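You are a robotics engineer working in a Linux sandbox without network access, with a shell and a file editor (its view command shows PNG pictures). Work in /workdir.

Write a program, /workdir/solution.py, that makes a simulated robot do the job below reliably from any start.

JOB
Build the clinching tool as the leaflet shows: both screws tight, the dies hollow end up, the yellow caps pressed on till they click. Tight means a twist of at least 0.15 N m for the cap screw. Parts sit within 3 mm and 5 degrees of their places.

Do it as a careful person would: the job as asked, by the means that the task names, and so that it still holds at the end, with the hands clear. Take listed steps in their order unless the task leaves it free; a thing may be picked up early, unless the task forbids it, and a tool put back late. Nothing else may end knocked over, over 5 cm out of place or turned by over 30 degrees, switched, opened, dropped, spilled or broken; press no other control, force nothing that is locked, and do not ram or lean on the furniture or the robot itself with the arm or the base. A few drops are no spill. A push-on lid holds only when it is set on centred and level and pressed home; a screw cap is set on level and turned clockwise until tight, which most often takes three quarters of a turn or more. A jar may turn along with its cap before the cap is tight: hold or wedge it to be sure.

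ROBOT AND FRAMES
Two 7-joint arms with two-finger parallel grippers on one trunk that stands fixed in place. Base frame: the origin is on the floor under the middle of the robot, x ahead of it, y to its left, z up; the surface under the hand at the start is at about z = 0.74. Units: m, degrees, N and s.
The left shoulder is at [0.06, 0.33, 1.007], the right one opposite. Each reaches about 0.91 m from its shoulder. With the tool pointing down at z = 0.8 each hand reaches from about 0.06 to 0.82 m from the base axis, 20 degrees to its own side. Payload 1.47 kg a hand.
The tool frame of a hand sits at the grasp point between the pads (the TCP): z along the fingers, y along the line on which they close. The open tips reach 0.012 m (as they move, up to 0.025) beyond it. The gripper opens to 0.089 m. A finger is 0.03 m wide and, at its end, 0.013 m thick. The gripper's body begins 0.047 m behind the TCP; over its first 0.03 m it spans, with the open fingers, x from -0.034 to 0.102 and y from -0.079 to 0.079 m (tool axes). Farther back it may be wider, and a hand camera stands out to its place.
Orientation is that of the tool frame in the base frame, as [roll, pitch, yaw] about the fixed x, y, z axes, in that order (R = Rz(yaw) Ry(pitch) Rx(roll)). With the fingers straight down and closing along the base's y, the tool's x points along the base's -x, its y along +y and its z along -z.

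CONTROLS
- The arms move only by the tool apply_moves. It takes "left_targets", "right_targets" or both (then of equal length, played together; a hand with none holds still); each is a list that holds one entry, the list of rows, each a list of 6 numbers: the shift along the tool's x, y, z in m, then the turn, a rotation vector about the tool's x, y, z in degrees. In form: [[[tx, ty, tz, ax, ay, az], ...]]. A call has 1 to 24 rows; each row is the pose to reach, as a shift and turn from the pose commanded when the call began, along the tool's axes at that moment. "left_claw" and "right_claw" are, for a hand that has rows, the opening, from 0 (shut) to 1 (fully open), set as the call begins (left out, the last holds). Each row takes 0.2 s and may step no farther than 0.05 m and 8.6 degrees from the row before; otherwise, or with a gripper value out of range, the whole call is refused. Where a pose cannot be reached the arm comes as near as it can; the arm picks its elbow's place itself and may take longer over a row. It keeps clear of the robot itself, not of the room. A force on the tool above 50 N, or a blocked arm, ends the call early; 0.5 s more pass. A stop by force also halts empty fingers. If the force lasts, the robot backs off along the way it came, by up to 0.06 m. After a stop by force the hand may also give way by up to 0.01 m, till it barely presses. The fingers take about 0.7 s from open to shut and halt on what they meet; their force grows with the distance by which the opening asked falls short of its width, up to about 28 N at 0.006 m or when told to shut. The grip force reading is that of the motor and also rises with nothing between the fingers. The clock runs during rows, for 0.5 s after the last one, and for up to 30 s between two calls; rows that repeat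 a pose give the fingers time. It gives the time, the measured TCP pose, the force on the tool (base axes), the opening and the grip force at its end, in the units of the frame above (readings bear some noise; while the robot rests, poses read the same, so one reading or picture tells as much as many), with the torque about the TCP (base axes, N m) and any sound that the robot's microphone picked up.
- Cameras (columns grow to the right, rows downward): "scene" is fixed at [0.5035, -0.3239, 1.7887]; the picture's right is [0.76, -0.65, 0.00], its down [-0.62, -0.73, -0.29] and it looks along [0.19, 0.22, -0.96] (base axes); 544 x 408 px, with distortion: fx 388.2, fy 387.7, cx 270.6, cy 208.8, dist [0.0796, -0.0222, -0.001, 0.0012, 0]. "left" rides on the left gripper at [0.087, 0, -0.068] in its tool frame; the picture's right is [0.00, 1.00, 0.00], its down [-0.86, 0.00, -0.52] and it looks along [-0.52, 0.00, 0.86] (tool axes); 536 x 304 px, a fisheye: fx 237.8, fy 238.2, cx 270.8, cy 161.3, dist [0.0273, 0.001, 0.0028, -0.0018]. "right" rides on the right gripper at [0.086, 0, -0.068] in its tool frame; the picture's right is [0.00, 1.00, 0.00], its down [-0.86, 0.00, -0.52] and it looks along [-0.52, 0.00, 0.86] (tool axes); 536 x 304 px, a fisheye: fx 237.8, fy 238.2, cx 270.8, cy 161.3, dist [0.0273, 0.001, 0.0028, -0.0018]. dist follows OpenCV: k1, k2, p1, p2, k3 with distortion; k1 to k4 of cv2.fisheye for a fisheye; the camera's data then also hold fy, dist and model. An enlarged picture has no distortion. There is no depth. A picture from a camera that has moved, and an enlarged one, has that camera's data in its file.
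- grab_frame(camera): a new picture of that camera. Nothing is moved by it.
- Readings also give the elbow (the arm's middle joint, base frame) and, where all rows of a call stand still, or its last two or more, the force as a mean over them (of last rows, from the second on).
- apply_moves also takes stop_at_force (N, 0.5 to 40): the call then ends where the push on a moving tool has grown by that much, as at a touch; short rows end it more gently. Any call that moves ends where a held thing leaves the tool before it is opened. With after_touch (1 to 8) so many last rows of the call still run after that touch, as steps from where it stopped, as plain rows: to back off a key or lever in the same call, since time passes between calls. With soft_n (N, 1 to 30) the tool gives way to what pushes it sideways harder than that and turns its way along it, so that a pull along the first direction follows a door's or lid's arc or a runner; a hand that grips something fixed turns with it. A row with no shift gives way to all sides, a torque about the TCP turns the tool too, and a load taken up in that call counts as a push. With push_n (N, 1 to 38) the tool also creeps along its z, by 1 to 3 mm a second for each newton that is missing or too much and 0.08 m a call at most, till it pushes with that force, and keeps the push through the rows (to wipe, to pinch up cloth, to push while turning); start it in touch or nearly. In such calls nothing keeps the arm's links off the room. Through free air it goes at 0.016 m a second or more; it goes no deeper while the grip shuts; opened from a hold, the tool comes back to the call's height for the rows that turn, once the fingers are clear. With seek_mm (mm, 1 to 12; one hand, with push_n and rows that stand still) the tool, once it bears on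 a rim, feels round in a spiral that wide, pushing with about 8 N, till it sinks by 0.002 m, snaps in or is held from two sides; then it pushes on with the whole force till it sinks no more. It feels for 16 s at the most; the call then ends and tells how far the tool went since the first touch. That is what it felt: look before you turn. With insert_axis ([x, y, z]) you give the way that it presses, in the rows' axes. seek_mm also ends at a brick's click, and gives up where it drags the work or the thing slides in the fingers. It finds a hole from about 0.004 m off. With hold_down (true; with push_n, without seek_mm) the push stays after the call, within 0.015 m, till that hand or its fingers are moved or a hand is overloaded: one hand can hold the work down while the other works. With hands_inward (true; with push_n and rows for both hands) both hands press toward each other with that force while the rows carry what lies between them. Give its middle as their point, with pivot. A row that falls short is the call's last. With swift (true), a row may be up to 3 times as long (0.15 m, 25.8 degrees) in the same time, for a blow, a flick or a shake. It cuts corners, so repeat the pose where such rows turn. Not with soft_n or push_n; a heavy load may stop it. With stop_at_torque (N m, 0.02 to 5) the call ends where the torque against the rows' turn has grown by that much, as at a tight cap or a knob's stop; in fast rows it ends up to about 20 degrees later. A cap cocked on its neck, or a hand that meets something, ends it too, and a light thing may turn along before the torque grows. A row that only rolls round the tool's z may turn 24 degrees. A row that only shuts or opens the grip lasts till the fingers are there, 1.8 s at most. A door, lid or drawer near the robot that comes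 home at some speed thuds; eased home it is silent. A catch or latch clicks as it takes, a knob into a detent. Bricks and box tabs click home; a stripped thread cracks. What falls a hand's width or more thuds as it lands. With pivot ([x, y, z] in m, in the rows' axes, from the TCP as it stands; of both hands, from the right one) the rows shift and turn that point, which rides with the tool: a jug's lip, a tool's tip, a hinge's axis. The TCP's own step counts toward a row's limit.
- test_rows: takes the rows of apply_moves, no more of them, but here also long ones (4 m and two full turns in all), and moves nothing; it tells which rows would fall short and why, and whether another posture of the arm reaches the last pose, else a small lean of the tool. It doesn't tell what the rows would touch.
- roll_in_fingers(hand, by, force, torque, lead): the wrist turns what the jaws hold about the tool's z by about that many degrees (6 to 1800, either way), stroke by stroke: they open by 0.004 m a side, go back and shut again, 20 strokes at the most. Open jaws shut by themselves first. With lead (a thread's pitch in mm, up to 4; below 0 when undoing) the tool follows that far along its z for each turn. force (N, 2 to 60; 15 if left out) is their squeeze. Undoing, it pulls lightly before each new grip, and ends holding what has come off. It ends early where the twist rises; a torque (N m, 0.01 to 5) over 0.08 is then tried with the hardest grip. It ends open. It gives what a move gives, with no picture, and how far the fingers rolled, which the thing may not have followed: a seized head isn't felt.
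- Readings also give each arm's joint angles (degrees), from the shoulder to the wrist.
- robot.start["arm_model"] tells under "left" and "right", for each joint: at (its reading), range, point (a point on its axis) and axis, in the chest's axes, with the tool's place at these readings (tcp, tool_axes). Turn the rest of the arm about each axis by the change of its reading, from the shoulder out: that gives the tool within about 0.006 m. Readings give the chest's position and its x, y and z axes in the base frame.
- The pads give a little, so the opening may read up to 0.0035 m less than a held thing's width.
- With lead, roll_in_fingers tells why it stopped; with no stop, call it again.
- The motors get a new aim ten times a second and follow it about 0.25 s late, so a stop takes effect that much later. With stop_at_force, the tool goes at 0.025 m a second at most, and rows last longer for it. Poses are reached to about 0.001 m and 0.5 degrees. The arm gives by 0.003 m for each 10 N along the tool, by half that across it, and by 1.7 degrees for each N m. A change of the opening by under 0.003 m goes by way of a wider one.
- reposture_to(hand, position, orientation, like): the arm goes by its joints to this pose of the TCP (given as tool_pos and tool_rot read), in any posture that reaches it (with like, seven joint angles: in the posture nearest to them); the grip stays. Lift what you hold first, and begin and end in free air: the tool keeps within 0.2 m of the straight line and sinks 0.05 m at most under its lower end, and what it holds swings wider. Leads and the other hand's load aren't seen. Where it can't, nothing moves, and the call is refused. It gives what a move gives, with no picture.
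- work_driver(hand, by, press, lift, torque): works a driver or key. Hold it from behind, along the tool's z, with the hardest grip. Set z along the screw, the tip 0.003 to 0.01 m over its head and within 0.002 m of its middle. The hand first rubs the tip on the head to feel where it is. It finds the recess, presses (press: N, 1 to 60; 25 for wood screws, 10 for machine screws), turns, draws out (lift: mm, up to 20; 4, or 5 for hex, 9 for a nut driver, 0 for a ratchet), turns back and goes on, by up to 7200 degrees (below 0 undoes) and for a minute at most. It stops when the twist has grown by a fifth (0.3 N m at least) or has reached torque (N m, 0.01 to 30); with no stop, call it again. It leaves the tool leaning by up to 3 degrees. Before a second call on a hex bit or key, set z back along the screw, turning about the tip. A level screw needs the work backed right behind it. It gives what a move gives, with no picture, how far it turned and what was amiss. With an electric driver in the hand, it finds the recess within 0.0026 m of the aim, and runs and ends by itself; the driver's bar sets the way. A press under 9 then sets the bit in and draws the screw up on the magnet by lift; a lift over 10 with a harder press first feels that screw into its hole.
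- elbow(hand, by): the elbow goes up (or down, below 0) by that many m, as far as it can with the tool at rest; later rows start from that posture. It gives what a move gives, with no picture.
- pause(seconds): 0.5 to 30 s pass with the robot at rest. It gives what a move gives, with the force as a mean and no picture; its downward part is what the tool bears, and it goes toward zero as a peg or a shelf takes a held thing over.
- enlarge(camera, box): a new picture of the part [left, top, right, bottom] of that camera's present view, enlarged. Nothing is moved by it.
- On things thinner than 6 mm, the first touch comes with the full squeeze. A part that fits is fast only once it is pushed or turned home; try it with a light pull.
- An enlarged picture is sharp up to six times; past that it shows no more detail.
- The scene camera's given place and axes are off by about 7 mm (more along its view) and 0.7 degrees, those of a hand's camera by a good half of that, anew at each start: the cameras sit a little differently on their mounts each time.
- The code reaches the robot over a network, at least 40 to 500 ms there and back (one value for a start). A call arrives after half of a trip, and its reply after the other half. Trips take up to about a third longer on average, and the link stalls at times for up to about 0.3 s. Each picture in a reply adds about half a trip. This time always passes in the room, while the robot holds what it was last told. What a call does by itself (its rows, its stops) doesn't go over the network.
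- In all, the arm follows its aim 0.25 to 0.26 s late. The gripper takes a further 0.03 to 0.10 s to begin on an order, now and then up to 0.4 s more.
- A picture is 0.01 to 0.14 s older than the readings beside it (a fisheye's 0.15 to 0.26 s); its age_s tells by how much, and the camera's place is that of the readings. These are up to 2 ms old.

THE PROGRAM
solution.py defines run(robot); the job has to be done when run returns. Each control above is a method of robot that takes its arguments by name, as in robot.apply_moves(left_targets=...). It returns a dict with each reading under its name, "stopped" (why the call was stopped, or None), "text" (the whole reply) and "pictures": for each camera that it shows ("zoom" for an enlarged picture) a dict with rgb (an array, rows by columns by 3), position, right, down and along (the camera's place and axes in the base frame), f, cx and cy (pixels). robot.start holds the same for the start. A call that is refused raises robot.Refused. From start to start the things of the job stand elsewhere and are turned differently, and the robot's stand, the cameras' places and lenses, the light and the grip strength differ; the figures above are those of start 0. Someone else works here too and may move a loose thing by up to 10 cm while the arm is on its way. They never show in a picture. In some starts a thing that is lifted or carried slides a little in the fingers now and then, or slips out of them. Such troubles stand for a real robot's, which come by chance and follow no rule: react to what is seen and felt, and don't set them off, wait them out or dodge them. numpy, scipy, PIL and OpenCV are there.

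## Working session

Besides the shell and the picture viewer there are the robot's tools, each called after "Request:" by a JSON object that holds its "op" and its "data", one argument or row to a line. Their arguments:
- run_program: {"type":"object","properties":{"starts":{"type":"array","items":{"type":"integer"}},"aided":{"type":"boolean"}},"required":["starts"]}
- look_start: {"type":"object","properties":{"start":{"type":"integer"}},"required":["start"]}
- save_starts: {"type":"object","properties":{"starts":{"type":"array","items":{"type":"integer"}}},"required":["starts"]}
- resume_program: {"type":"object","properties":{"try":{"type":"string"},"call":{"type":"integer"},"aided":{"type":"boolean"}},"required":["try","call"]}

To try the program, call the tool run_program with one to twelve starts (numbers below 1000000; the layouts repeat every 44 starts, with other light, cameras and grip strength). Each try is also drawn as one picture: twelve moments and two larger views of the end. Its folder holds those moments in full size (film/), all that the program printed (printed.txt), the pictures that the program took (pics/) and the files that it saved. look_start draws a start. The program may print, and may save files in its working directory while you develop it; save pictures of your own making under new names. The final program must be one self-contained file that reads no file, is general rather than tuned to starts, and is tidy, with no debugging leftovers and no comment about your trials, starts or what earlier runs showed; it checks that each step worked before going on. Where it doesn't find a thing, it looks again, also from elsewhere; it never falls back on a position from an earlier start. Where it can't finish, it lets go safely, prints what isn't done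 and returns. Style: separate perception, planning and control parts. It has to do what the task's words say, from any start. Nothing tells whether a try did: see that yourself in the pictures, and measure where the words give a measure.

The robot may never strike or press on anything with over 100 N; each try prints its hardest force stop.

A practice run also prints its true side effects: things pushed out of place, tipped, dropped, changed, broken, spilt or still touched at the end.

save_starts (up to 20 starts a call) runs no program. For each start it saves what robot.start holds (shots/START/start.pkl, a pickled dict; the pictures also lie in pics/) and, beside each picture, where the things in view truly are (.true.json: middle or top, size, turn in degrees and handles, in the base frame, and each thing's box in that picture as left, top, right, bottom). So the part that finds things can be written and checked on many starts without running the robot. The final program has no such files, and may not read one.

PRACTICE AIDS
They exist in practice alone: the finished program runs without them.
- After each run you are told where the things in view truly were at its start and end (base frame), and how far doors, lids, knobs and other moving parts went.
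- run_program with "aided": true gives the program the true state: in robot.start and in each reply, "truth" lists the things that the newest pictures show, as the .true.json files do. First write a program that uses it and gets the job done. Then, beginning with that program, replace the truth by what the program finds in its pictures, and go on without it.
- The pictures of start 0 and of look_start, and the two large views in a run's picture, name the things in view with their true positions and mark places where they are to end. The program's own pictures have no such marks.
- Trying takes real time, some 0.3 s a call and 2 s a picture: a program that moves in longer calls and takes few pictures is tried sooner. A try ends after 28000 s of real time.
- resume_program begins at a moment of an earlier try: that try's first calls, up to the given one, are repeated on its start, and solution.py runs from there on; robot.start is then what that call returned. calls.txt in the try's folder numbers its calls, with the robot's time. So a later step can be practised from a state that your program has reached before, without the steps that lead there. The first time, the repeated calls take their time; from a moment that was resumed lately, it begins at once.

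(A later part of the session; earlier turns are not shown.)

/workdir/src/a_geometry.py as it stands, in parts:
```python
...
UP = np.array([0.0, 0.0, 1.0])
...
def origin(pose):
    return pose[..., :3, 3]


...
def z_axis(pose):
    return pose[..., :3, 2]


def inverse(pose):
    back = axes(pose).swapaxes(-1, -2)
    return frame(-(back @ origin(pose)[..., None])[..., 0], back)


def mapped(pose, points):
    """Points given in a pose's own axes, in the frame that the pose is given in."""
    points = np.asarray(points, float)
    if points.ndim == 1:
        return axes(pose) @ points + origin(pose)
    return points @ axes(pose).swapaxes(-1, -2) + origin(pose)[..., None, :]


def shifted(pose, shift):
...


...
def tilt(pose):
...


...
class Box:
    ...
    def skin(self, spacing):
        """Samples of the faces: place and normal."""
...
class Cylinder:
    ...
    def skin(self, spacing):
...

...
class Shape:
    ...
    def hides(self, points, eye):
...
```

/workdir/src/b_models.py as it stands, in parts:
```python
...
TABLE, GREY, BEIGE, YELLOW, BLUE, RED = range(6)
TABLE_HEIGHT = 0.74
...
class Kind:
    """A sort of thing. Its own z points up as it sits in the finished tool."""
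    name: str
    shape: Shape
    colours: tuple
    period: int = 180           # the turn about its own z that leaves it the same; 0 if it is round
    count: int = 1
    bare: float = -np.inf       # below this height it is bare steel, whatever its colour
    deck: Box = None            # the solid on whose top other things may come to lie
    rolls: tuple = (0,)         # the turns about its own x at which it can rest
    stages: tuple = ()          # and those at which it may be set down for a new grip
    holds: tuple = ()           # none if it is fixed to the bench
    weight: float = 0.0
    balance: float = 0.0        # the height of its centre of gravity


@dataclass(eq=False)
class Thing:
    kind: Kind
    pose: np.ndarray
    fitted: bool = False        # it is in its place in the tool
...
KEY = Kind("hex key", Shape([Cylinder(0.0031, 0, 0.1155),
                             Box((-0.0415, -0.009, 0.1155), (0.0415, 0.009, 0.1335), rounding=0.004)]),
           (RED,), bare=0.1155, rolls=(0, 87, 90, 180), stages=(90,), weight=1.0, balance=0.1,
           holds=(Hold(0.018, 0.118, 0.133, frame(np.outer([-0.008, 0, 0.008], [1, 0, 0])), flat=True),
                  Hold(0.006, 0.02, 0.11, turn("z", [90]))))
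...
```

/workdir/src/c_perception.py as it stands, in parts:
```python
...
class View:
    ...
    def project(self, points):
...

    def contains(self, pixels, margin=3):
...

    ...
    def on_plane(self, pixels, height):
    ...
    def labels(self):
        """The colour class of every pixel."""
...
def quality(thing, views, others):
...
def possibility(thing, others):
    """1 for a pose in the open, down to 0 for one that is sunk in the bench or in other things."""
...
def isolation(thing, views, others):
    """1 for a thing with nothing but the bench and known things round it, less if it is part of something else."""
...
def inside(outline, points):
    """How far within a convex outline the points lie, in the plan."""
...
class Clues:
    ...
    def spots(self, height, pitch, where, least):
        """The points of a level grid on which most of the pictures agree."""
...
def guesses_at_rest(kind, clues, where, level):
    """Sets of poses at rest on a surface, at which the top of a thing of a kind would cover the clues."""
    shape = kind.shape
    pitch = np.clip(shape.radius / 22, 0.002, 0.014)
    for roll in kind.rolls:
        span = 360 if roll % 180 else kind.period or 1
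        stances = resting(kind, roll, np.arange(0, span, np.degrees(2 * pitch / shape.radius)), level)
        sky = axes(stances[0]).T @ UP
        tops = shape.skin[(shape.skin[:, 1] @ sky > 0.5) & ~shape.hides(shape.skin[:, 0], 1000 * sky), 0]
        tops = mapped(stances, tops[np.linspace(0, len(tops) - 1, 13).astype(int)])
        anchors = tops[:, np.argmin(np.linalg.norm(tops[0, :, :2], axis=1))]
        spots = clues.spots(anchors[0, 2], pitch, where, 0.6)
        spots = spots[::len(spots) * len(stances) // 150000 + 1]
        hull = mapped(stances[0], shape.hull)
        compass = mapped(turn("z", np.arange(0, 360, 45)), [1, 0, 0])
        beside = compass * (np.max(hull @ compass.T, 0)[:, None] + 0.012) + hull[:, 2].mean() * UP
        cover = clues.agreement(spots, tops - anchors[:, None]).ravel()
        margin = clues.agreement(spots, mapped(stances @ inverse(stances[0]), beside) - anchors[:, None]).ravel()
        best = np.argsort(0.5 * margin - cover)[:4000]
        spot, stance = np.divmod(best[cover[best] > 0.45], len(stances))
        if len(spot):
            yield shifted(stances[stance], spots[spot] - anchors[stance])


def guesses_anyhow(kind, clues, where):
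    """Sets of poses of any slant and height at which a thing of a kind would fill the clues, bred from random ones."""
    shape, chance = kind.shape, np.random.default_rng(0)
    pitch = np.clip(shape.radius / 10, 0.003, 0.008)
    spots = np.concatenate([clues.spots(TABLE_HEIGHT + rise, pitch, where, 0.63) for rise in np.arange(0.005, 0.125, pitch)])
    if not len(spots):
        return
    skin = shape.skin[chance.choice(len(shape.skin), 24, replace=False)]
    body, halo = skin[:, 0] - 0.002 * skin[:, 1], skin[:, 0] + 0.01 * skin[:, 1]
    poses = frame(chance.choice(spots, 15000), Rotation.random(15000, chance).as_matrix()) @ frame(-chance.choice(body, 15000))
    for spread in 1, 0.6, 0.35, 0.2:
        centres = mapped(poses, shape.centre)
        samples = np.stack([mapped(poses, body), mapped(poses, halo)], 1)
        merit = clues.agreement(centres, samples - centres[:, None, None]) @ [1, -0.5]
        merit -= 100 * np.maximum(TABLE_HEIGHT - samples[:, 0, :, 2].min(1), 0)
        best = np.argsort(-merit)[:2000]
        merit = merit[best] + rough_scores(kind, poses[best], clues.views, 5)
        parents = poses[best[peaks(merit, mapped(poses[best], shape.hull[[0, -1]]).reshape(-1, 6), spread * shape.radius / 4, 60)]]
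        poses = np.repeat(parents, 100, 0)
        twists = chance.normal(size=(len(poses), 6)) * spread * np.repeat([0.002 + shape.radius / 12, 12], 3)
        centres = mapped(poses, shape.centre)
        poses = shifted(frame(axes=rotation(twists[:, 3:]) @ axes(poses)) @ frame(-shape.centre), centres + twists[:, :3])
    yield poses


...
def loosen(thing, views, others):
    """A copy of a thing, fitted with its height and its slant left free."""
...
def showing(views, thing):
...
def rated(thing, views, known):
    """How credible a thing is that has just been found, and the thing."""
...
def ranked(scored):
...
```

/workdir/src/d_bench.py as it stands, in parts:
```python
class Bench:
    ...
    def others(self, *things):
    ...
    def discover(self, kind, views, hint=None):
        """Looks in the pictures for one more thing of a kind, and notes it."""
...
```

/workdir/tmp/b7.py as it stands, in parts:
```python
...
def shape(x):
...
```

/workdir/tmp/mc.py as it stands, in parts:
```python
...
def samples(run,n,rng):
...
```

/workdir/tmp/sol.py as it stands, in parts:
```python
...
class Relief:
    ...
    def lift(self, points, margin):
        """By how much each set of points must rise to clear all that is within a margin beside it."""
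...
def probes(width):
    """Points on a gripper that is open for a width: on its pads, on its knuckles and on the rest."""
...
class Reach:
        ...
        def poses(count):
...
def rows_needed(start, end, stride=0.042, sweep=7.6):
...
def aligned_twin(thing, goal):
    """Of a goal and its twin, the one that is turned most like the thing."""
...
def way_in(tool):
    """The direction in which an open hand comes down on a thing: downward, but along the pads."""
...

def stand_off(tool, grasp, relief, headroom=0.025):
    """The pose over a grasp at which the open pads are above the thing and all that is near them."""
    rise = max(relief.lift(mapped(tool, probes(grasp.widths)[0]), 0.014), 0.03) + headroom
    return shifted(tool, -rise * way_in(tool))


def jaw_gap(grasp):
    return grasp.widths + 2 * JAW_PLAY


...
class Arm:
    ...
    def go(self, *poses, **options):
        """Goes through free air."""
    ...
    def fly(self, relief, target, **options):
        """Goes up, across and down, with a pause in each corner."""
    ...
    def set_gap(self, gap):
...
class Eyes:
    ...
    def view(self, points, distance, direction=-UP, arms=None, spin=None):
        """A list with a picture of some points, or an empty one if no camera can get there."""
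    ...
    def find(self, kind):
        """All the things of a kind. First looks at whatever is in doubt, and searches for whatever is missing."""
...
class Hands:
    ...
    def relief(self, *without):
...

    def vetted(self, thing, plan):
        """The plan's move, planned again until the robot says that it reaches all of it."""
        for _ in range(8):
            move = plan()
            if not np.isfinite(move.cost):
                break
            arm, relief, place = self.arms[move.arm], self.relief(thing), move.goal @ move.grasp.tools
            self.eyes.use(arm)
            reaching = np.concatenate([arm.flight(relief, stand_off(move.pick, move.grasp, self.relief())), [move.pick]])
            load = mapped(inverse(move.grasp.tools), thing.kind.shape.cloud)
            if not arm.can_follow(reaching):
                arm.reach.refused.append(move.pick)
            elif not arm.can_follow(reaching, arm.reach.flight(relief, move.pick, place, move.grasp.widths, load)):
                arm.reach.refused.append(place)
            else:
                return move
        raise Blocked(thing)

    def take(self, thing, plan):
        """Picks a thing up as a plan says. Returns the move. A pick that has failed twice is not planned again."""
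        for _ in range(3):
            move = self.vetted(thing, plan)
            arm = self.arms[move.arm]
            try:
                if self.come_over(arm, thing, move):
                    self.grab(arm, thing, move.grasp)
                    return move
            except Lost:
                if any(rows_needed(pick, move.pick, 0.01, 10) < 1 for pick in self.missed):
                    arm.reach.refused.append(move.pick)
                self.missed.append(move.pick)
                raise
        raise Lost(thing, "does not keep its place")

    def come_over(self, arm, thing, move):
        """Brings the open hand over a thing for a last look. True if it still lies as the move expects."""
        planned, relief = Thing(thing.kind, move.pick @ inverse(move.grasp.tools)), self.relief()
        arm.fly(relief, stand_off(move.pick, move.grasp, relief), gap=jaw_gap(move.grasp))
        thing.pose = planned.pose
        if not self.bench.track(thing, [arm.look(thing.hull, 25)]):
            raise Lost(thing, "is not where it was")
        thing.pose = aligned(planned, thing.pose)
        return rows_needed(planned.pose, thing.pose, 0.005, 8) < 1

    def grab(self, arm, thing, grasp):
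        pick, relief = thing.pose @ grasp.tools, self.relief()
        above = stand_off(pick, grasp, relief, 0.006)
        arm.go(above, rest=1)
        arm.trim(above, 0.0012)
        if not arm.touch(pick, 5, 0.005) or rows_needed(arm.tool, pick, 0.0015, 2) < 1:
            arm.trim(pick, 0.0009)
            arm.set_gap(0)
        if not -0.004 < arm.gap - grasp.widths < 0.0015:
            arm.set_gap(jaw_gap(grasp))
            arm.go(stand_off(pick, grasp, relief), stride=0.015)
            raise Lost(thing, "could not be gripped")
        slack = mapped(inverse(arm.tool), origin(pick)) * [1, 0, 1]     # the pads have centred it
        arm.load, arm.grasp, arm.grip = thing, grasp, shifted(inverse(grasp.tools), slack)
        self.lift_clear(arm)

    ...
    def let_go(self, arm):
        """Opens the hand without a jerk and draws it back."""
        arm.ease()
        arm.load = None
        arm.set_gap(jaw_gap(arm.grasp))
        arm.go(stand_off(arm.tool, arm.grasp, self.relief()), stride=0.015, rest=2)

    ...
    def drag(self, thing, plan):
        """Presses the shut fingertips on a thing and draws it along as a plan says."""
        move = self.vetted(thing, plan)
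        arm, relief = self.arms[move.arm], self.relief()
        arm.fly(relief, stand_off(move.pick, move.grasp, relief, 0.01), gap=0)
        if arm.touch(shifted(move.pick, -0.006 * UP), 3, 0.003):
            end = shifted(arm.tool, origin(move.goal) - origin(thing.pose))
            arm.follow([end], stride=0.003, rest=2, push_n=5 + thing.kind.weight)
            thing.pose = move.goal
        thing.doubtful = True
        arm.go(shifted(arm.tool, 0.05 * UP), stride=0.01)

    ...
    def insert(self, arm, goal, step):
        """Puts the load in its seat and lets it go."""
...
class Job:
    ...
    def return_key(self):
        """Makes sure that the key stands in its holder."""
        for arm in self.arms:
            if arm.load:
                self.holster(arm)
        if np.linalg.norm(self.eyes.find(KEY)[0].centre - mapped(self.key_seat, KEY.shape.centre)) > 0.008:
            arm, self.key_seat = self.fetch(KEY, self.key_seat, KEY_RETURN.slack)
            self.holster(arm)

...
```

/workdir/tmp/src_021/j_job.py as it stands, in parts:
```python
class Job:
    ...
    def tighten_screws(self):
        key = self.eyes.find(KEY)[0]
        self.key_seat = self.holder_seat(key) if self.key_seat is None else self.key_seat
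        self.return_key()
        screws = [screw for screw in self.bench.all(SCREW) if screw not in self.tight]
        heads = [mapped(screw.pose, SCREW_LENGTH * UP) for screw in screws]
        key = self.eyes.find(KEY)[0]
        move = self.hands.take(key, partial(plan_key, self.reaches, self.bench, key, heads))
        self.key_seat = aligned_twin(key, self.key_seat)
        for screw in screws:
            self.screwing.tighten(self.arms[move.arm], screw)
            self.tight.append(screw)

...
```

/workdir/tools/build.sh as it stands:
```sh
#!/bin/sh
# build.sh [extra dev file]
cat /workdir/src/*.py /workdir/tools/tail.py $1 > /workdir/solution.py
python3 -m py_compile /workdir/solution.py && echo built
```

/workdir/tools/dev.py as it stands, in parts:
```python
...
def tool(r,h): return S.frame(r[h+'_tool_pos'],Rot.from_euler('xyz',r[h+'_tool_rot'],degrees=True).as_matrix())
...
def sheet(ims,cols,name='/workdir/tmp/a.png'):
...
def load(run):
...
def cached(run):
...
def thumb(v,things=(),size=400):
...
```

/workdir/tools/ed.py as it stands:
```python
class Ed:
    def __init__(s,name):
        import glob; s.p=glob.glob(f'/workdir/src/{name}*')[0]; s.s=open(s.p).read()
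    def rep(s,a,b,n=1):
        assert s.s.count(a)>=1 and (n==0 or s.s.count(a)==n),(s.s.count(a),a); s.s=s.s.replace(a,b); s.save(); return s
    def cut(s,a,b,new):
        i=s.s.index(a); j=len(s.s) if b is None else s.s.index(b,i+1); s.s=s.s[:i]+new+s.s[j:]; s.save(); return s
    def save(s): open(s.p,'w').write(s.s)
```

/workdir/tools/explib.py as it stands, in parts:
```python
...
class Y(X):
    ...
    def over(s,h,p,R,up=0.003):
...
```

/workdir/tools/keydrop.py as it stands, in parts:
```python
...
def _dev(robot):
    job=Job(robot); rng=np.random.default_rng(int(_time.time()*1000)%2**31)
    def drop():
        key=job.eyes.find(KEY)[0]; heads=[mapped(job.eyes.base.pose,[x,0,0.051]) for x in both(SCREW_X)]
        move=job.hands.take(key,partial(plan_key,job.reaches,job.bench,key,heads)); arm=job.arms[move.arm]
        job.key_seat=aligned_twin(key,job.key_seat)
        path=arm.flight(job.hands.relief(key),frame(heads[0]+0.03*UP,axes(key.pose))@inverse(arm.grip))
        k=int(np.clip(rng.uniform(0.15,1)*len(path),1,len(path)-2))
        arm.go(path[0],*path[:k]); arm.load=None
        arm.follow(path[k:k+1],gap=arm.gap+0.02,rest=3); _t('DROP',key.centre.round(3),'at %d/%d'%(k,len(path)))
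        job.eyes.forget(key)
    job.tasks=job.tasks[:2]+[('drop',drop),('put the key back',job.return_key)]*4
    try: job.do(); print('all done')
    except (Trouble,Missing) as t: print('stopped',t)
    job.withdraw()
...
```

View /workdir/tmp/a.png

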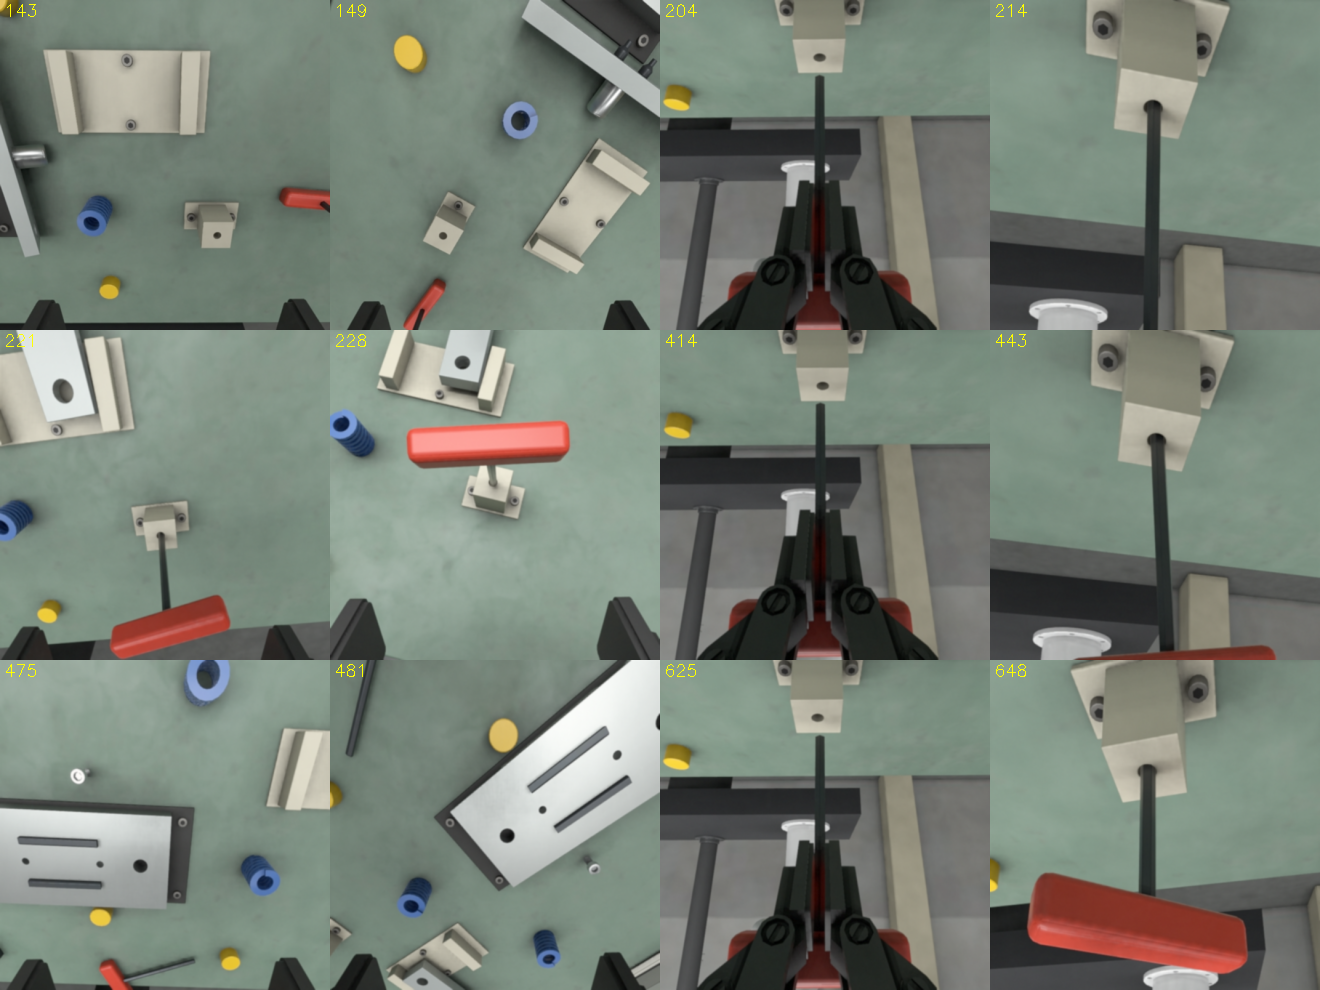

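```bash
cd /workdir; python3 - <<'E'
import sys; sys.path.insert(0,'tools')
from ed import Ed
b=Ed('b_')
b.rep('''    balance: float = 0.0        # the height of its centre of gravity
''','''    balance: float = 0.0        # the height of its centre of gravity

    @cached_property
    def coat(self):
        """The samples of its skin that have its colour."""
        return self.shape.skin[self.shape.skin[:, 0, 2] >= self.bare]
''')
c=Ed('c_')
c.rep("tops = shape.skin[(shape.skin[:, 1] @ sky > 0.5) & ~shape.hides(shape.skin[:, 0], 1000 * sky), 0]","tops = kind.coat[(kind.coat[:, 1] @ sky > 0.5) & ~shape.hides(kind.coat[:, 0], 1000 * sky), 0]")
c.rep("skin = shape.skin[chance.choice(len(shape.skin), 24, replace=False)]","skin = kind.coat[chance.choice(len(kind.coat), 24, replace=False)]")
c.rep('''    spots = np.concatenate([clues.spots(TABLE_HEIGHT + rise, pitch, where, 0.63) for rise in np.arange(0.005, 0.125, pitch)])
''','''    spots = np.concatenate([clues.spots(TABLE_HEIGHT + rise, pitch, where, 0.63)
                            for rise in np.arange(0.005, 0.11 + shape.radius, pitch)])
''')
c.rep("merit -= 100 * np.maximum(TABLE_HEIGHT - samples[:, 0, :, 2].min(1), 0)","merit -= 100 * np.maximum(TABLE_HEIGHT - np.minimum(samples[:, 0, :, 2].min(1), poses[:, 2, 3]), 0)")
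e=Ed('e_')
e.cut('def stand_off(','def jaw_gap(','''def stand_off(tool, grasp, thing, relief, headroom=0.025):
    """The pose over a grasp at which the open pads are above the thing and all that is near them.
    Pads that are under an overhang of the thing come and go along the tool's axis."""
    pads, back, way = mapped(tool, probes(grasp.widths)[0]), inverse(thing.pose), way_in(tool)
    if thing.kind.shape.hides(mapped(back, pads), mapped(back, origin(tool) - way)).any():
        way = z_axis(tool) / -tool[2, 2]
    return shifted(tool, -way * (max(relief.lift(pads, 0.014), 0.03) + headroom))


''')
h=Ed('h_')
h.rep("stand_off(move.pick, move.grasp, self.relief())), [move.pick]])","self.over(thing, move)), [move.pick]])")
h.rep('''    def vetted(self, thing, plan):''','''    def over(self, thing, move, headroom=0.025):
        planned = Thing(thing.kind, move.pick @ inverse(move.grasp.tools))
        return stand_off(move.pick, move.grasp, planned, self.relief(), headroom)

    def vetted(self, thing, plan):''')
h.rep('''        planned, relief = Thing(thing.kind, move.pick @ inverse(move.grasp.tools)), self.relief()
        arm.fly(relief, stand_off(move.pick, move.grasp, relief), gap=jaw_gap(move.grasp))
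''','''        planned = Thing(thing.kind, move.pick @ inverse(move.grasp.tools))
        arm.fly(self.relief(), self.over(thing, move), gap=jaw_gap(move.grasp))
''')
h.rep("above = stand_off(pick, grasp, relief, 0.006)","above = stand_off(pick, grasp, thing, relief, 0.006)")
h.rep("arm.go(stand_off(pick, grasp, relief), stride=0.015)","arm.go(stand_off(pick, grasp, thing, relief), stride=0.015)")
h.rep('''        arm.load = None
        arm.set_gap(jaw_gap(arm.grasp))
        arm.go(stand_off(arm.tool, arm.grasp, self.relief()), stride=0.015, rest=2)''','''        thing, arm.load = arm.load, None
        arm.set_gap(jaw_gap(arm.grasp))
        arm.go(stand_off(arm.tool, arm.grasp, thing, self.relief()), stride=0.015, rest=2)''')
h.rep('''        arm, relief = self.arms[move.arm], self.relief()
        arm.fly(relief, stand_off(move.pick, move.grasp, relief, 0.01), gap=0)''','''        arm = self.arms[move.arm]
        arm.fly(self.relief(), shifted(move.pick, 0.04 * UP), gap=0)''')
h.rep('''    def over(self, thing, move, headroom=0.025):
        planned = Thing(thing.kind, move.pick @ inverse(move.grasp.tools))
        return stand_off(move.pick, move.grasp, planned, self.relief(), headroom)

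''','')
h.rep("self.over(thing, move)), [move.pick]])","above), [move.pick]])")
h.rep('''            reaching = np.concatenate(''','''            above = stand_off(move.pick, move.grasp, thing, self.relief())
            reaching = np.concatenate(''')
h.rep('''        planned = Thing(thing.kind, move.pick @ inverse(move.grasp.tools))
        arm.fly(self.relief(), self.over(thing, move), gap=jaw_gap(move.grasp))
''','''        planned, relief = Thing(thing.kind, move.pick @ inverse(move.grasp.tools)), self.relief()
        arm.fly(relief, stand_off(move.pick, move.grasp, thing, relief), gap=jaw_gap(move.grasp))
''')
j=Ed('j_')
j.rep('''        if np.linalg.norm(self.eyes.find(KEY)[0].centre - mapped(self.key_seat, KEY.shape.centre)) > 0.008:
''','''        key = self.eyes.find(KEY)[0]
        if rows_needed(key.pose, aligned_twin(key, self.key_seat), 0.008, 20) > 1:
''')
E
cat tmp/o1.txt tmp/o2.txt; OMP_NUM_THREADS=1 python3 tmp/mk.py 023_start3; cat > tmp/k7.py <<'E'
exec(open('/workdir/tools/dev.py').read())
K={k.name:k for k in (*S.KINDS,S.BASE,S.LEAFLET)}
for run,spans in (('023_start18',[(138,150),(151,165),(166,240)]),('023_start3',[(123,136),(137,150),(151,230)]),('023_start16',[(135,147),(215,228),(229,241),(345,357),(470,481),(495,508),(509,580),(679,693)]),('022_start3',[(326,338),(339,352),(404,416)]),('022_start5',[(469,481)])):
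    V,b,base=cached(run)
    for a,z in spans:
        b.things=[S.Thing(K[n],p) for n,p in pickle.load(open(f'tmp/things_{run}.pkl','rb')) if n!='hex key']
        W=[v for v in V if a<=v.call<=z]; x=[t for v in W for t in v.truth if 'key' in t['name']]
        t0=time.time(); t=b.discover(S.KEY,W)
        print(run,a,len(W),len(x),x and (x[0]['centre'],x[0]['tilt']),t and (t.centre,round(S.tilt(t.pose)),round(S.quality(t,W,b.others(t)),2)),'%.0fs'%(time.time()-t0),flush=True)
E
OMP_NUM_THREADS=1 python3 tmp/k7.py
```

```text
023_start16 4 18Traceback (most recent call last):
  File "/workdir/tmp/mk.py", line 12, in <module>
    b.complete(W); pickle.dump([(t.kind.name,t.pose) for t in b.things],open(f,'wb')); print(run,k,len(b.things),flush=True)
    ~~~~~~~~~~^^^
  File "/workdir/tmp/sol.py", line 1083, in complete
    while len(self.all(kind)) < kind.count and self.discover(kind, views):
                                               ~~~~~~~~~~~~~^^^^^^^^^^^^^
  File "/workdir/tmp/sol.py", line 1070, in discover
    for score, thing in self.candidates(kind, views, hint):
                        ~~~~~~~~~~~~~~~^^^^^^^^^^^^^^^^^^^
  File "/workdir/tmp/sol.py", line 1058, in candidates
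    yield search_at_rest(kind, views, self.things, self.outline, where, level)
          ~~~~~~~~~~~~~~^^^^^^^^^^^^^^^^^^^^^^^^^^^^^^^^^^^^^^^^^^^^^^^^^^^^^^
  File "/workdir/tmp/sol.py", line 978, in search_at_rest
    for thing in shortlist(kind, guesses, views, 4))
                 ~~~~~~~~~^^^^^^^^^^^^^^^^^^^^^^^^^
  File "/workdir/tmp/sol.py", line 963, in shortlist
    for poses in guesses:
                 ^^^^^^^
  File "/workdir/tmp/sol.py", line 839, in guesses_at_rest
    tops = mapped(stances, tops[np.linspace(0, len(tops) - 1, 13).astype(int)])
                           ~~~~^^^^^^^^^^^^^^^^^^^^^^^^^^^^^^^^^^^^^^^^^^^^^^^
IndexError: index 0 is out of bounds for axis 0 with size 0
Traceback (most recent call last):
  File "/workdir/tmp/k7.py", line 8, in <module>
    t0=time.time(); t=b.discover(S.KEY,W)
                      ~~~~~~~~~~^^^^^^^^^
  File "/workdir/tmp/sol.py", line 1070, in discover
    for score, thing in self.candidates(kind, views, hint):
                        ~~~~~~~~~~~~~~~^^^^^^^^^^^^^^^^^^^
  File "/workdir/tmp/sol.py", line 1058, in candidates
    yield search_at_rest(kind, views, self.things, self.outline, where, level)
          ~~~~~~~~~~~~~~^^^^^^^^^^^^^^^^^^^^^^^^^^^^^^^^^^^^^^^^^^^^^^^^^^^^^^
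  File "/workdir/tmp/sol.py", line 978, in search_at_rest
    for thing in shortlist(kind, guesses, views, 4))
                 ~~~~~~~~~^^^^^^^^^^^^^^^^^^^^^^^^^
  File "/workdir/tmp/sol.py", line 963, in shortlist
    for poses in guesses:
                 ^^^^^^^
  File "/workdir/tmp/sol.py", line 839, in guesses_at_rest
    tops = mapped(stances, tops[np.linspace(0, len(tops) - 1, 13).astype(int)])
                           ~~~~^^^^^^^^^^^^^^^^^^^^^^^^^^^^^^^^^^^^^^^^^^^^^^^
IndexError: index 0 is out of bounds for axis 0 with size 0
```

```bash
cd /workdir; sed -i 's/bare=0.1155,/bare=0.115,/' src/b_*.py; (OMP_NUM_THREADS=1 python3 tmp/mk.py 023_start18 >tmp/o2.txt 2>&1 &); OMP_NUM_THREADS=1 python3 tmp/mk.py 023_start3; cat tmp/o2.txt;  OMP_NUM_THREADS=1 python3 tmp/k7.py
```

```text
023_start3 4 18
023_start18 138 4 4 ([0.415, -0.5, 0.807], 180) (array([ 0.4148, -0.4996,  0.8099]), 179, 0.87) 3s
023_start18 151 4 4 ([0.415, -0.5, 0.807], 180) (array([ 0.4145, -0.5   ,  0.8068]), 180, 0.82) 3s
023_start18 166 24 11 ([0.415, -0.5, 0.807], 180) (array([ 0.4148, -0.4997,  0.8068]), 180, 0.84) 6s
023_start3 123 4 4 ([0.28, 0.106, 0.749], 90) (array([0.2777, 0.1024, 0.749 ]), 90, 0.58) 7s
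023_start3 137 4 4 ([0.28, 0.106, 0.749], 90) None 12s
023_start3 151 24 9 ([0.28, 0.106, 0.749], 90) None 20s
023_start16 135 4 4 ([0.757, -0.063, 0.749], 90) (array([ 0.7592, -0.0609,  0.7466]), 87, 0.63) 3s
023_start16 215 4 4 ([0.53, -0.382, 0.846], 10) (array([ 0.5297, -0.3821,  0.8452]), 10, 0.71) 9s
023_start16 229 4 4 ([0.53, -0.382, 0.846], 10) (array([ 0.5299, -0.382 ,  0.8447]), 10, 0.88) 9s
023_start16 345 4 4 ([0.771, -0.135, 0.749], 90) (array([ 0.7725, -0.1332,  0.7466]), 87, 0.62) 9s
023_start16 470 4 4 ([0.391, -0.099, 0.749], 90) (array([ 0.3911, -0.0992,  0.749 ]), 90, 0.74) 3s
023_start16 495 4 4 ([0.391, -0.099, 0.749], 90) (array([ 0.3909, -0.0993,  0.749 ]), 90, 0.74) 3s
023_start16 509 21 7 ([0.391, -0.099, 0.749], 90) (array([ 0.3919, -0.1019,  0.7466]), 87, 0.77) 5s
023_start16 679 4 4 ([0.61, -0.128, 0.763], 103) (array([ 0.6083, -0.1279,  0.7606]), 100, 0.6) 8s
022_start3 326 4 4 ([0.573, 0.02, 0.773], 112) (array([0.5734, 0.0207, 0.7738]), 112, 0.65) 12s
022_start3 339 4 4 ([0.573, 0.02, 0.773], 112) (array([0.5735, 0.0206, 0.7741]), 112, 0.7) 10s
022_start3 404 4 4 ([0.429, -0.464, 0.749], 90) (array([ 0.4298, -0.4635,  0.749 ]), 90, 0.79) 2s
022_start5 469 4 4 ([0.511, -0.292, 0.761], 100) (array([ 0.5105, -0.2926,  0.7609]), 100, 0.71) 4s
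```

```bash
cd /workdir; sed -i 's/rolls=(0, 87, 90, 180), stages=(90,), weight=1.0, balance=0.1,/rolls=(0, 90, 180), stages=(90,), weight=1.0, balance=0.118,/' src/b_*.py; OMP_NUM_THREADS=1 python3 - <<'E'
exec(open('/workdir/tools/dev.py').read())
run='023_start3'; V,b,base=cached(run); print(b.outline)
W=[v for v in V if 123<=v.call<=230 and any('key' in t['name'] for t in v.truth) and v.contains(v.project(np.array([0.28,0.106,0.749])),-30)]
print([v.call for v in W],[t for t in W[0].truth if 'key' in t['name']])
sheet([thumb(v,(),400) for v in W[:6]],3)
E
```

```text
[[ 0.29  0.71]
 [ 0.29 -0.6 ]
 [ 1.09 -0.6 ]
 [ 1.09  0.71]]
[125, 128, 138, 141, 145, 150, 154, 157, 185, 188, 197, 200, 203] [{'name': 't-handle hex key', 'centre': [0.28, 0.106, 0.749], 'size': [0.084, 0.018, 0.134], 'yaw': -135.0, 'tilt': 90, 'foot_top_z': [0.74, 0.758]}]
```

View /workdir/tmp/a.png

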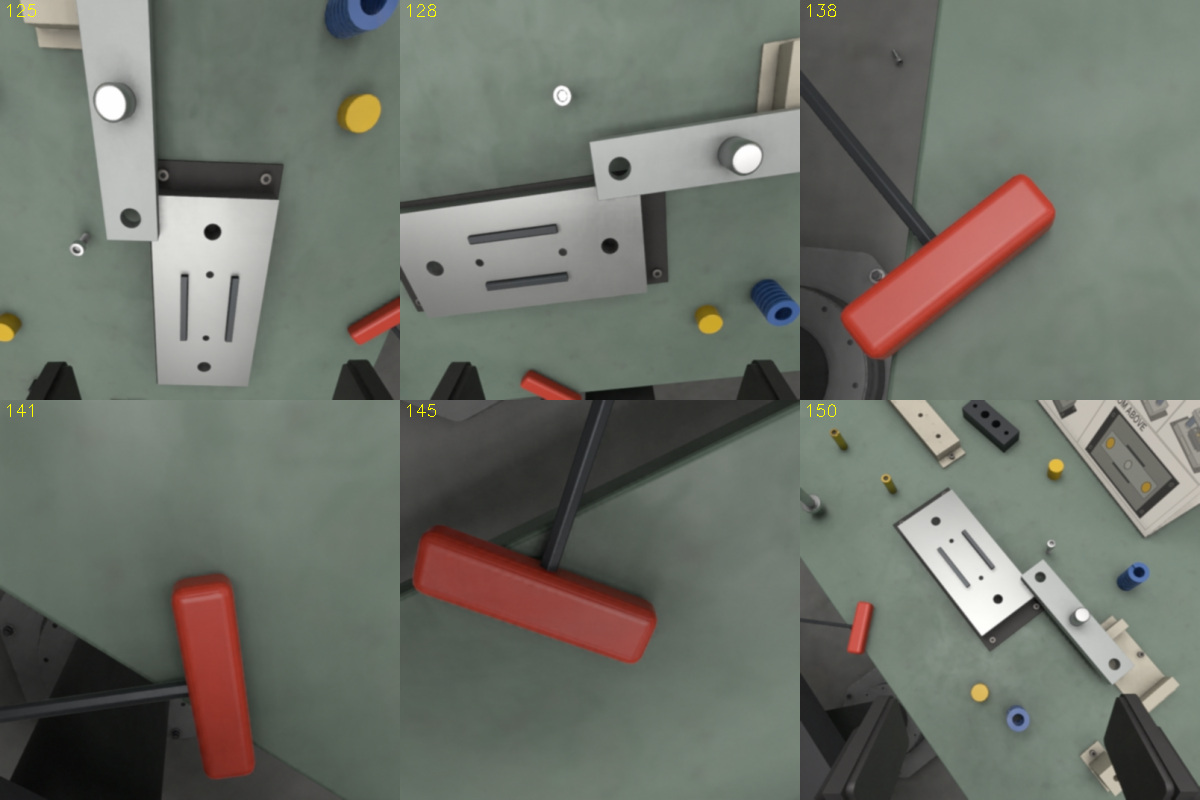

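```bash
cd /workdir; python3 - <<'E'
import sys; sys.path.insert(0,'tools')
from ed import Ed
c=Ed('c_')
c.rep("def isolation(thing, views, others):","def isolation(thing, views, others, outline):")
c.rep("        strange.extend(view.labels[halo] != TABLE)\n","        over_bench = inside(outline, view.on_plane(np.argwhere(halo)[:, ::-1], TABLE_HEIGHT)) > 0\n        strange.extend(view.labels[halo][over_bench] != TABLE)\n")
c.rep("def rated(thing, views, known):","def rated(thing, views, known, outline):")
c.rep("isolation(thing, near, known) * possibility(thing, known)","isolation(thing, near, known, outline) * possibility(thing, known)\n        score *= inside(outline, mapped(thing.pose, thing.kind.balance * UP)) > -0.01")
c.rep("known, level), views, known)","known, level), views, known, outline)",2)
c.rep('''    return ranked([(0.0, None)] + [rated(loosen(thing, showing(views, thing), known), views, known) for thing in rough])[0]''','''    fits = [loosen(thing, showing(views, thing), known) for thing in rough]
    return ranked([(0.0, None)] + [rated(thing, views, known, outline) for thing in fits])[0]''')
d=Ed('d_')
d.rep("views, self.things), views, self.things)\n            yield 0.9","views, self.things), views, self.things, self.outline)\n            yield 0.9")
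E
grep -n "rated(" src/*.py; sed -i "s/^for run,spans in (.*/for run,spans in (('023_start3',[(123,136),(137,146),(147,160),(151,230)]),):/" tmp/k7.py;  OMP_NUM_THREADS=1 python3 tmp/k7.py
```

```text
src/c_perception.py:495:def rated(thing, views, known, outline):
src/c_perception.py:522:    rough = ranked(rated(slide(thing, showing(views, thing), known, level), views, known, outline)
src/c_perception.py:527:            results.append(rated(settle(thing, showing(views, thing), known, level), views, known, outline))
src/c_perception.py:537:    return ranked([(0.0, None)] + [rated(thing, views, known, outline) for thing in fits])[0]
src/d_bench.py:36:            score, thing = rated(loosen(hint, views, self.things), views, self.things, self.outline)
023_start3 123 4 4 ([0.28, 0.106, 0.749], 90) (array([0.2777, 0.1024, 0.749 ]), 90, 0.58) 6s
023_start3 137 3 3 ([0.28, 0.106, 0.749], 90) (array([0.2781, 0.1091, 0.749 ]), 90, 0.7) 2s
023_start3 147 3 3 ([0.28, 0.106, 0.749], 90) (array([0.2797, 0.1074, 0.749 ]), 90, 0.76) 3s
023_start3 151 24 9 ([0.28, 0.106, 0.749], 90) (array([0.2804, 0.1066, 0.749 ]), 90, 0.76) 6s
```

```bash
cd /workdir; sed -i "s/job.return_key)\]\*4/job.return_key)]*3/" tools/keydrop.py; tools/build.sh "tools/trace.py tools/keydrop.py"
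```

```text
built
```

Request:
{"op": "run_program", "data": {
  "starts": [17,19,5,18],
  "aided": true
}}

```text
start 17: the program ran to its end; ended at 752 s after 355 calls; force stops 0; side effects: none; picture: runs/024_start17/film.png
truly, at the start (base frame, m): die block middle [0.296, 0.239, 0.749], turned 83.0 degrees; clinch die middle [0.266, 0.072, 0.755], turned 21.0 degrees; guide pillar middle [0.372, 0.263, 0.792], turned 127.0 degrees; die spring middle [0.599, -0.229, 0.762], turned 28.0 degrees; clinch die middle [0.366, 0.213, 0.755], turned 42.0 degrees; guide pillar middle [0.608, 0.285, 0.792], turned 147.0 degrees; die spring middle [0.631, -0.376, 0.762], turned -167.0 degrees; punch plate middle [0.373, -0.189, 0.76], turned -178.0 degrees; cap screw middle [0.555, 0.134, 0.756], turned -132.0 degrees; stop cap middle [0.52, -0.16, 0.75], turned 23.0 degrees; cap screw middle [0.658, 0.439, 0.756], turned -63.0 degrees; stop cap middle [0.517, 0.063, 0.75], turned -15.0 degrees; t-handle hex key middle [0.39, -0.382, 0.811], turned -90.0 degrees
truly, at the end (base frame, m): die block middle [0.296, 0.239, 0.749], turned 83.0 degrees; clinch die middle [0.266, 0.072, 0.755], turned 21.0 degrees; guide pillar middle [0.372, 0.263, 0.792], turned 127.0 degrees; die spring middle [0.599, -0.229, 0.762], turned 28.0 degrees; clinch die middle [0.366, 0.213, 0.755], turned 42.0 degrees; guide pillar middle [0.608, 0.285, 0.792], turned 147.0 degrees; die spring middle [0.631, -0.376, 0.762], turned -167.0 degrees; punch plate middle [0.373, -0.189, 0.76], turned -178.0 degrees; cap screw middle [0.555, 0.134, 0.756], turned -132.0 degrees; stop cap middle [0.52, -0.16, 0.75], turned 23.0 degrees; cap screw middle [0.658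, 0.439, 0.756], turned -63.0 degrees; stop cap middle [0.517, 0.063, 0.75], turned -15.0 degrees; t-handle hex key middle [0.39, -0.378, 0.811], turned -90.0 degrees
all done

start 19: the program ran to its end; ended at 916 s after 498 calls; force stops 0; side effects: none; picture: runs/024_start19/film.png
truly, at the start (base frame, m): die block middle [0.543, 0.224, 0.749], turned 4.0 degrees; clinch die middle [0.521, 0.34, 0.755], turned 46.0 degrees; guide pillar middle [0.447, 0.48, 0.792], turned 31.0 degrees; die spring middle [0.558, -0.26, 0.762], turned -112.0 degrees; clinch die middle [0.456, 0.396, 0.755], turned -102.0 degrees; guide pillar middle [0.735, -0.008, 0.792], turned -35.0 degrees; die spring middle [0.483, -0.156, 0.762], turned 2.0 degrees; punch plate middle [0.744, -0.258, 0.766], turned -96.0 degrees; cap screw middle [0.687, 0.098, 0.756], turned 48.0 degrees; stop cap middle [0.39, 0.055, 0.75], turned -168.0 degrees; cap screw middle [0.44, 0.343, 0.756], turned -139.0 degrees; stop cap middle [0.427, -0.115, 0.75], turned -140.0 degrees; t-handle hex key middle [0.54, -0.382, 0.811], turned -90.0 degrees
truly, at the end (base frame, m): die block middle [0.543, 0.224, 0.749], turned 4.0 degrees; clinch die middle [0.521, 0.34, 0.755], turned 46.0 degrees; guide pillar middle [0.447, 0.48, 0.792], turned 31.0 degrees; die spring middle [0.558, -0.26, 0.762], turned -110.0 degrees; clinch die middle [0.456, 0.396, 0.755], turned -102.0 degrees; guide pillar middle [0.735, -0.008, 0.792], turned -35.0 degrees; die spring middle [0.483, -0.156, 0.762], turned 2.0 degrees; punch plate middle [0.744, -0.258, 0.766], turned -96.0 degrees; cap screw middle [0.687, 0.098, 0.756], turned 48.0 degrees; stop cap middle [0.39, 0.055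, 0.75], turned -168.0 degrees; cap screw middle [0.44, 0.343, 0.756], turned -139.0 degrees; stop cap middle [0.427, -0.115, 0.75], turned -140.0 degrees; t-handle hex key middle [0.362, -0.36, 0.749], turned -99.0 degrees
Trying to put the key back: the right arm fell short.
Putting a thing down: the right arm fell short.
Putting a thing down: there is no place for the hex key.
Trying to put the key back: the hex key could not be gripped.
Trying to put the key back: the hex key could not be gripped.
Trying to put the key back: the hex key does not go in.
Putting a thing down: the right arm fell short.
all done
Withdrawing: the right arm fell short.

start 5: the program ran to its end; ended at 844 s after 399 calls; force stops 0; side effects: none; picture: runs/024_start5/film.png
truly, at the start (base frame, m): die block middle [0.387, 0.239, 0.749], turned 13.0 degrees; clinch die middle [0.262, 0.337, 0.755], turned -39.0 degrees; guide pillar middle [0.566, 0.091, 0.792], turned 91.0 degrees; die spring middle [0.597, -0.121, 0.762], turned 171.0 degrees; clinch die middle [0.326, 0.393, 0.755], turned -76.0 degrees; guide pillar middle [0.54, 0.01, 0.792], turned 158.0 degrees; die spring middle [0.412, -0.212, 0.762], turned -44.0 degrees; punch plate middle [0.287, -0.266, 0.77], turned 64.0 degrees; cap screw middle [0.585, 0.028, 0.756], turned -89.0 degrees; stop cap middle [0.268, -0.027, 0.75], turned -157.0 degrees; cap screw middle [0.255, 0.304, 0.756], turned 86.0 degrees; stop cap middle [0.576, -0.062, 0.75], turned -46.0 degrees; t-handle hex key middle [0.39, -0.382, 0.811], turned -90.0 degrees; leaflet middle [0.758, 0.11, 0.873], turned -81.0 degrees
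truly, at the end (base frame, m): die block middle [0.387, 0.239, 0.749], turned 13.0 degrees; clinch die middle [0.262, 0.337, 0.755], turned -39.0 degrees; guide pillar middle [0.566, 0.091, 0.792], turned 91.0 degrees; die spring middle [0.291, 0.06, 0.762], turned -151.0 degrees; clinch die middle [0.326, 0.393, 0.755], turned -76.0 degrees; guide pillar middle [0.54, 0.01, 0.792], turned 158.0 degrees; die spring middle [0.412, -0.212, 0.762], turned -44.0 degrees; punch plate middle [0.287, -0.266, 0.77], turned 64.0 degrees; cap screw middle [0.585, 0.028, 0.756], turned -89.0 degrees; stop cap middle [0.268, -0.027, 0.75], turned -157.0 degrees; cap screw middle [0.255, 0.304, 0.756], turned 86.0 degrees; stop cap middle [0.575, -0.06, 0.75], turned -45.0 degrees; t-handle hex key middle [0.389, -0.379, 0.811], turned 90.0 degrees
all done

start 18: the program ran to its end; ended at 748 s after 368 calls; force stops 0; side effects: none; picture: runs/024_start18/film.png
truly, at the start (base frame, m): die block middle [0.283, 0.091, 0.749], turned 11.0 degrees; clinch die middle [0.241, 0.25, 0.755], turned 133.0 degrees; guide pillar middle [0.364, 0.3, 0.792], turned 68.0 degrees; die spring middle [0.4, -0.246, 0.762], turned 48.0 degrees; clinch die middle [0.344, 0.22, 0.755], turned 138.0 degrees; guide pillar middle [0.432, 0.381, 0.792], turned 49.0 degrees; die spring middle [0.283, -0.028, 0.762], turned -61.0 degrees; punch plate middle [0.463, -0.172, 0.76], turned -179.0 degrees; cap screw middle [0.49, 0.302, 0.756], turned -95.0 degrees; stop cap middle [0.59, -0.189, 0.75], turned -9.0 degrees; cap screw middle [0.487, -0.053, 0.756], turned 39.0 degrees; stop cap middle [0.284, -0.249, 0.75], turned 42.0 degrees; t-handle hex key middle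 [0.39, -0.382, 0.811], turned -90.0 degrees
truly, at the end (base frame, m): die block middle [0.283, 0.091, 0.749], turned 11.0 degrees; clinch die middle [0.241, 0.25, 0.755], turned 133.0 degrees; guide pillar middle [0.364, 0.3, 0.792], turned 68.0 degrees; die spring middle [0.4, -0.247, 0.762], turned 48.0 degrees; clinch die middle [0.344, 0.22, 0.755], turned 138.0 degrees; guide pillar middle [0.432, 0.381, 0.792], turned 49.0 degrees; die spring middle [0.283, -0.028, 0.762], turned -61.0 degrees; punch plate middle [0.463, -0.172, 0.76], turned -179.0 degrees; cap screw middle [0.49, 0.302, 0.756], turned -95.0 degrees; stop cap middle [0.59, -0.189, 0.75], turned -9.0 degrees; cap screw middle [0.487, -0.053, 0.756], turned 39.0 degrees; stop cap middle [0.284, -0.249, 0.75], turned 42.0 degrees; t-handle hex key middle [0.39, -0.38, 0.811], turned 90.0 degrees
all done
```

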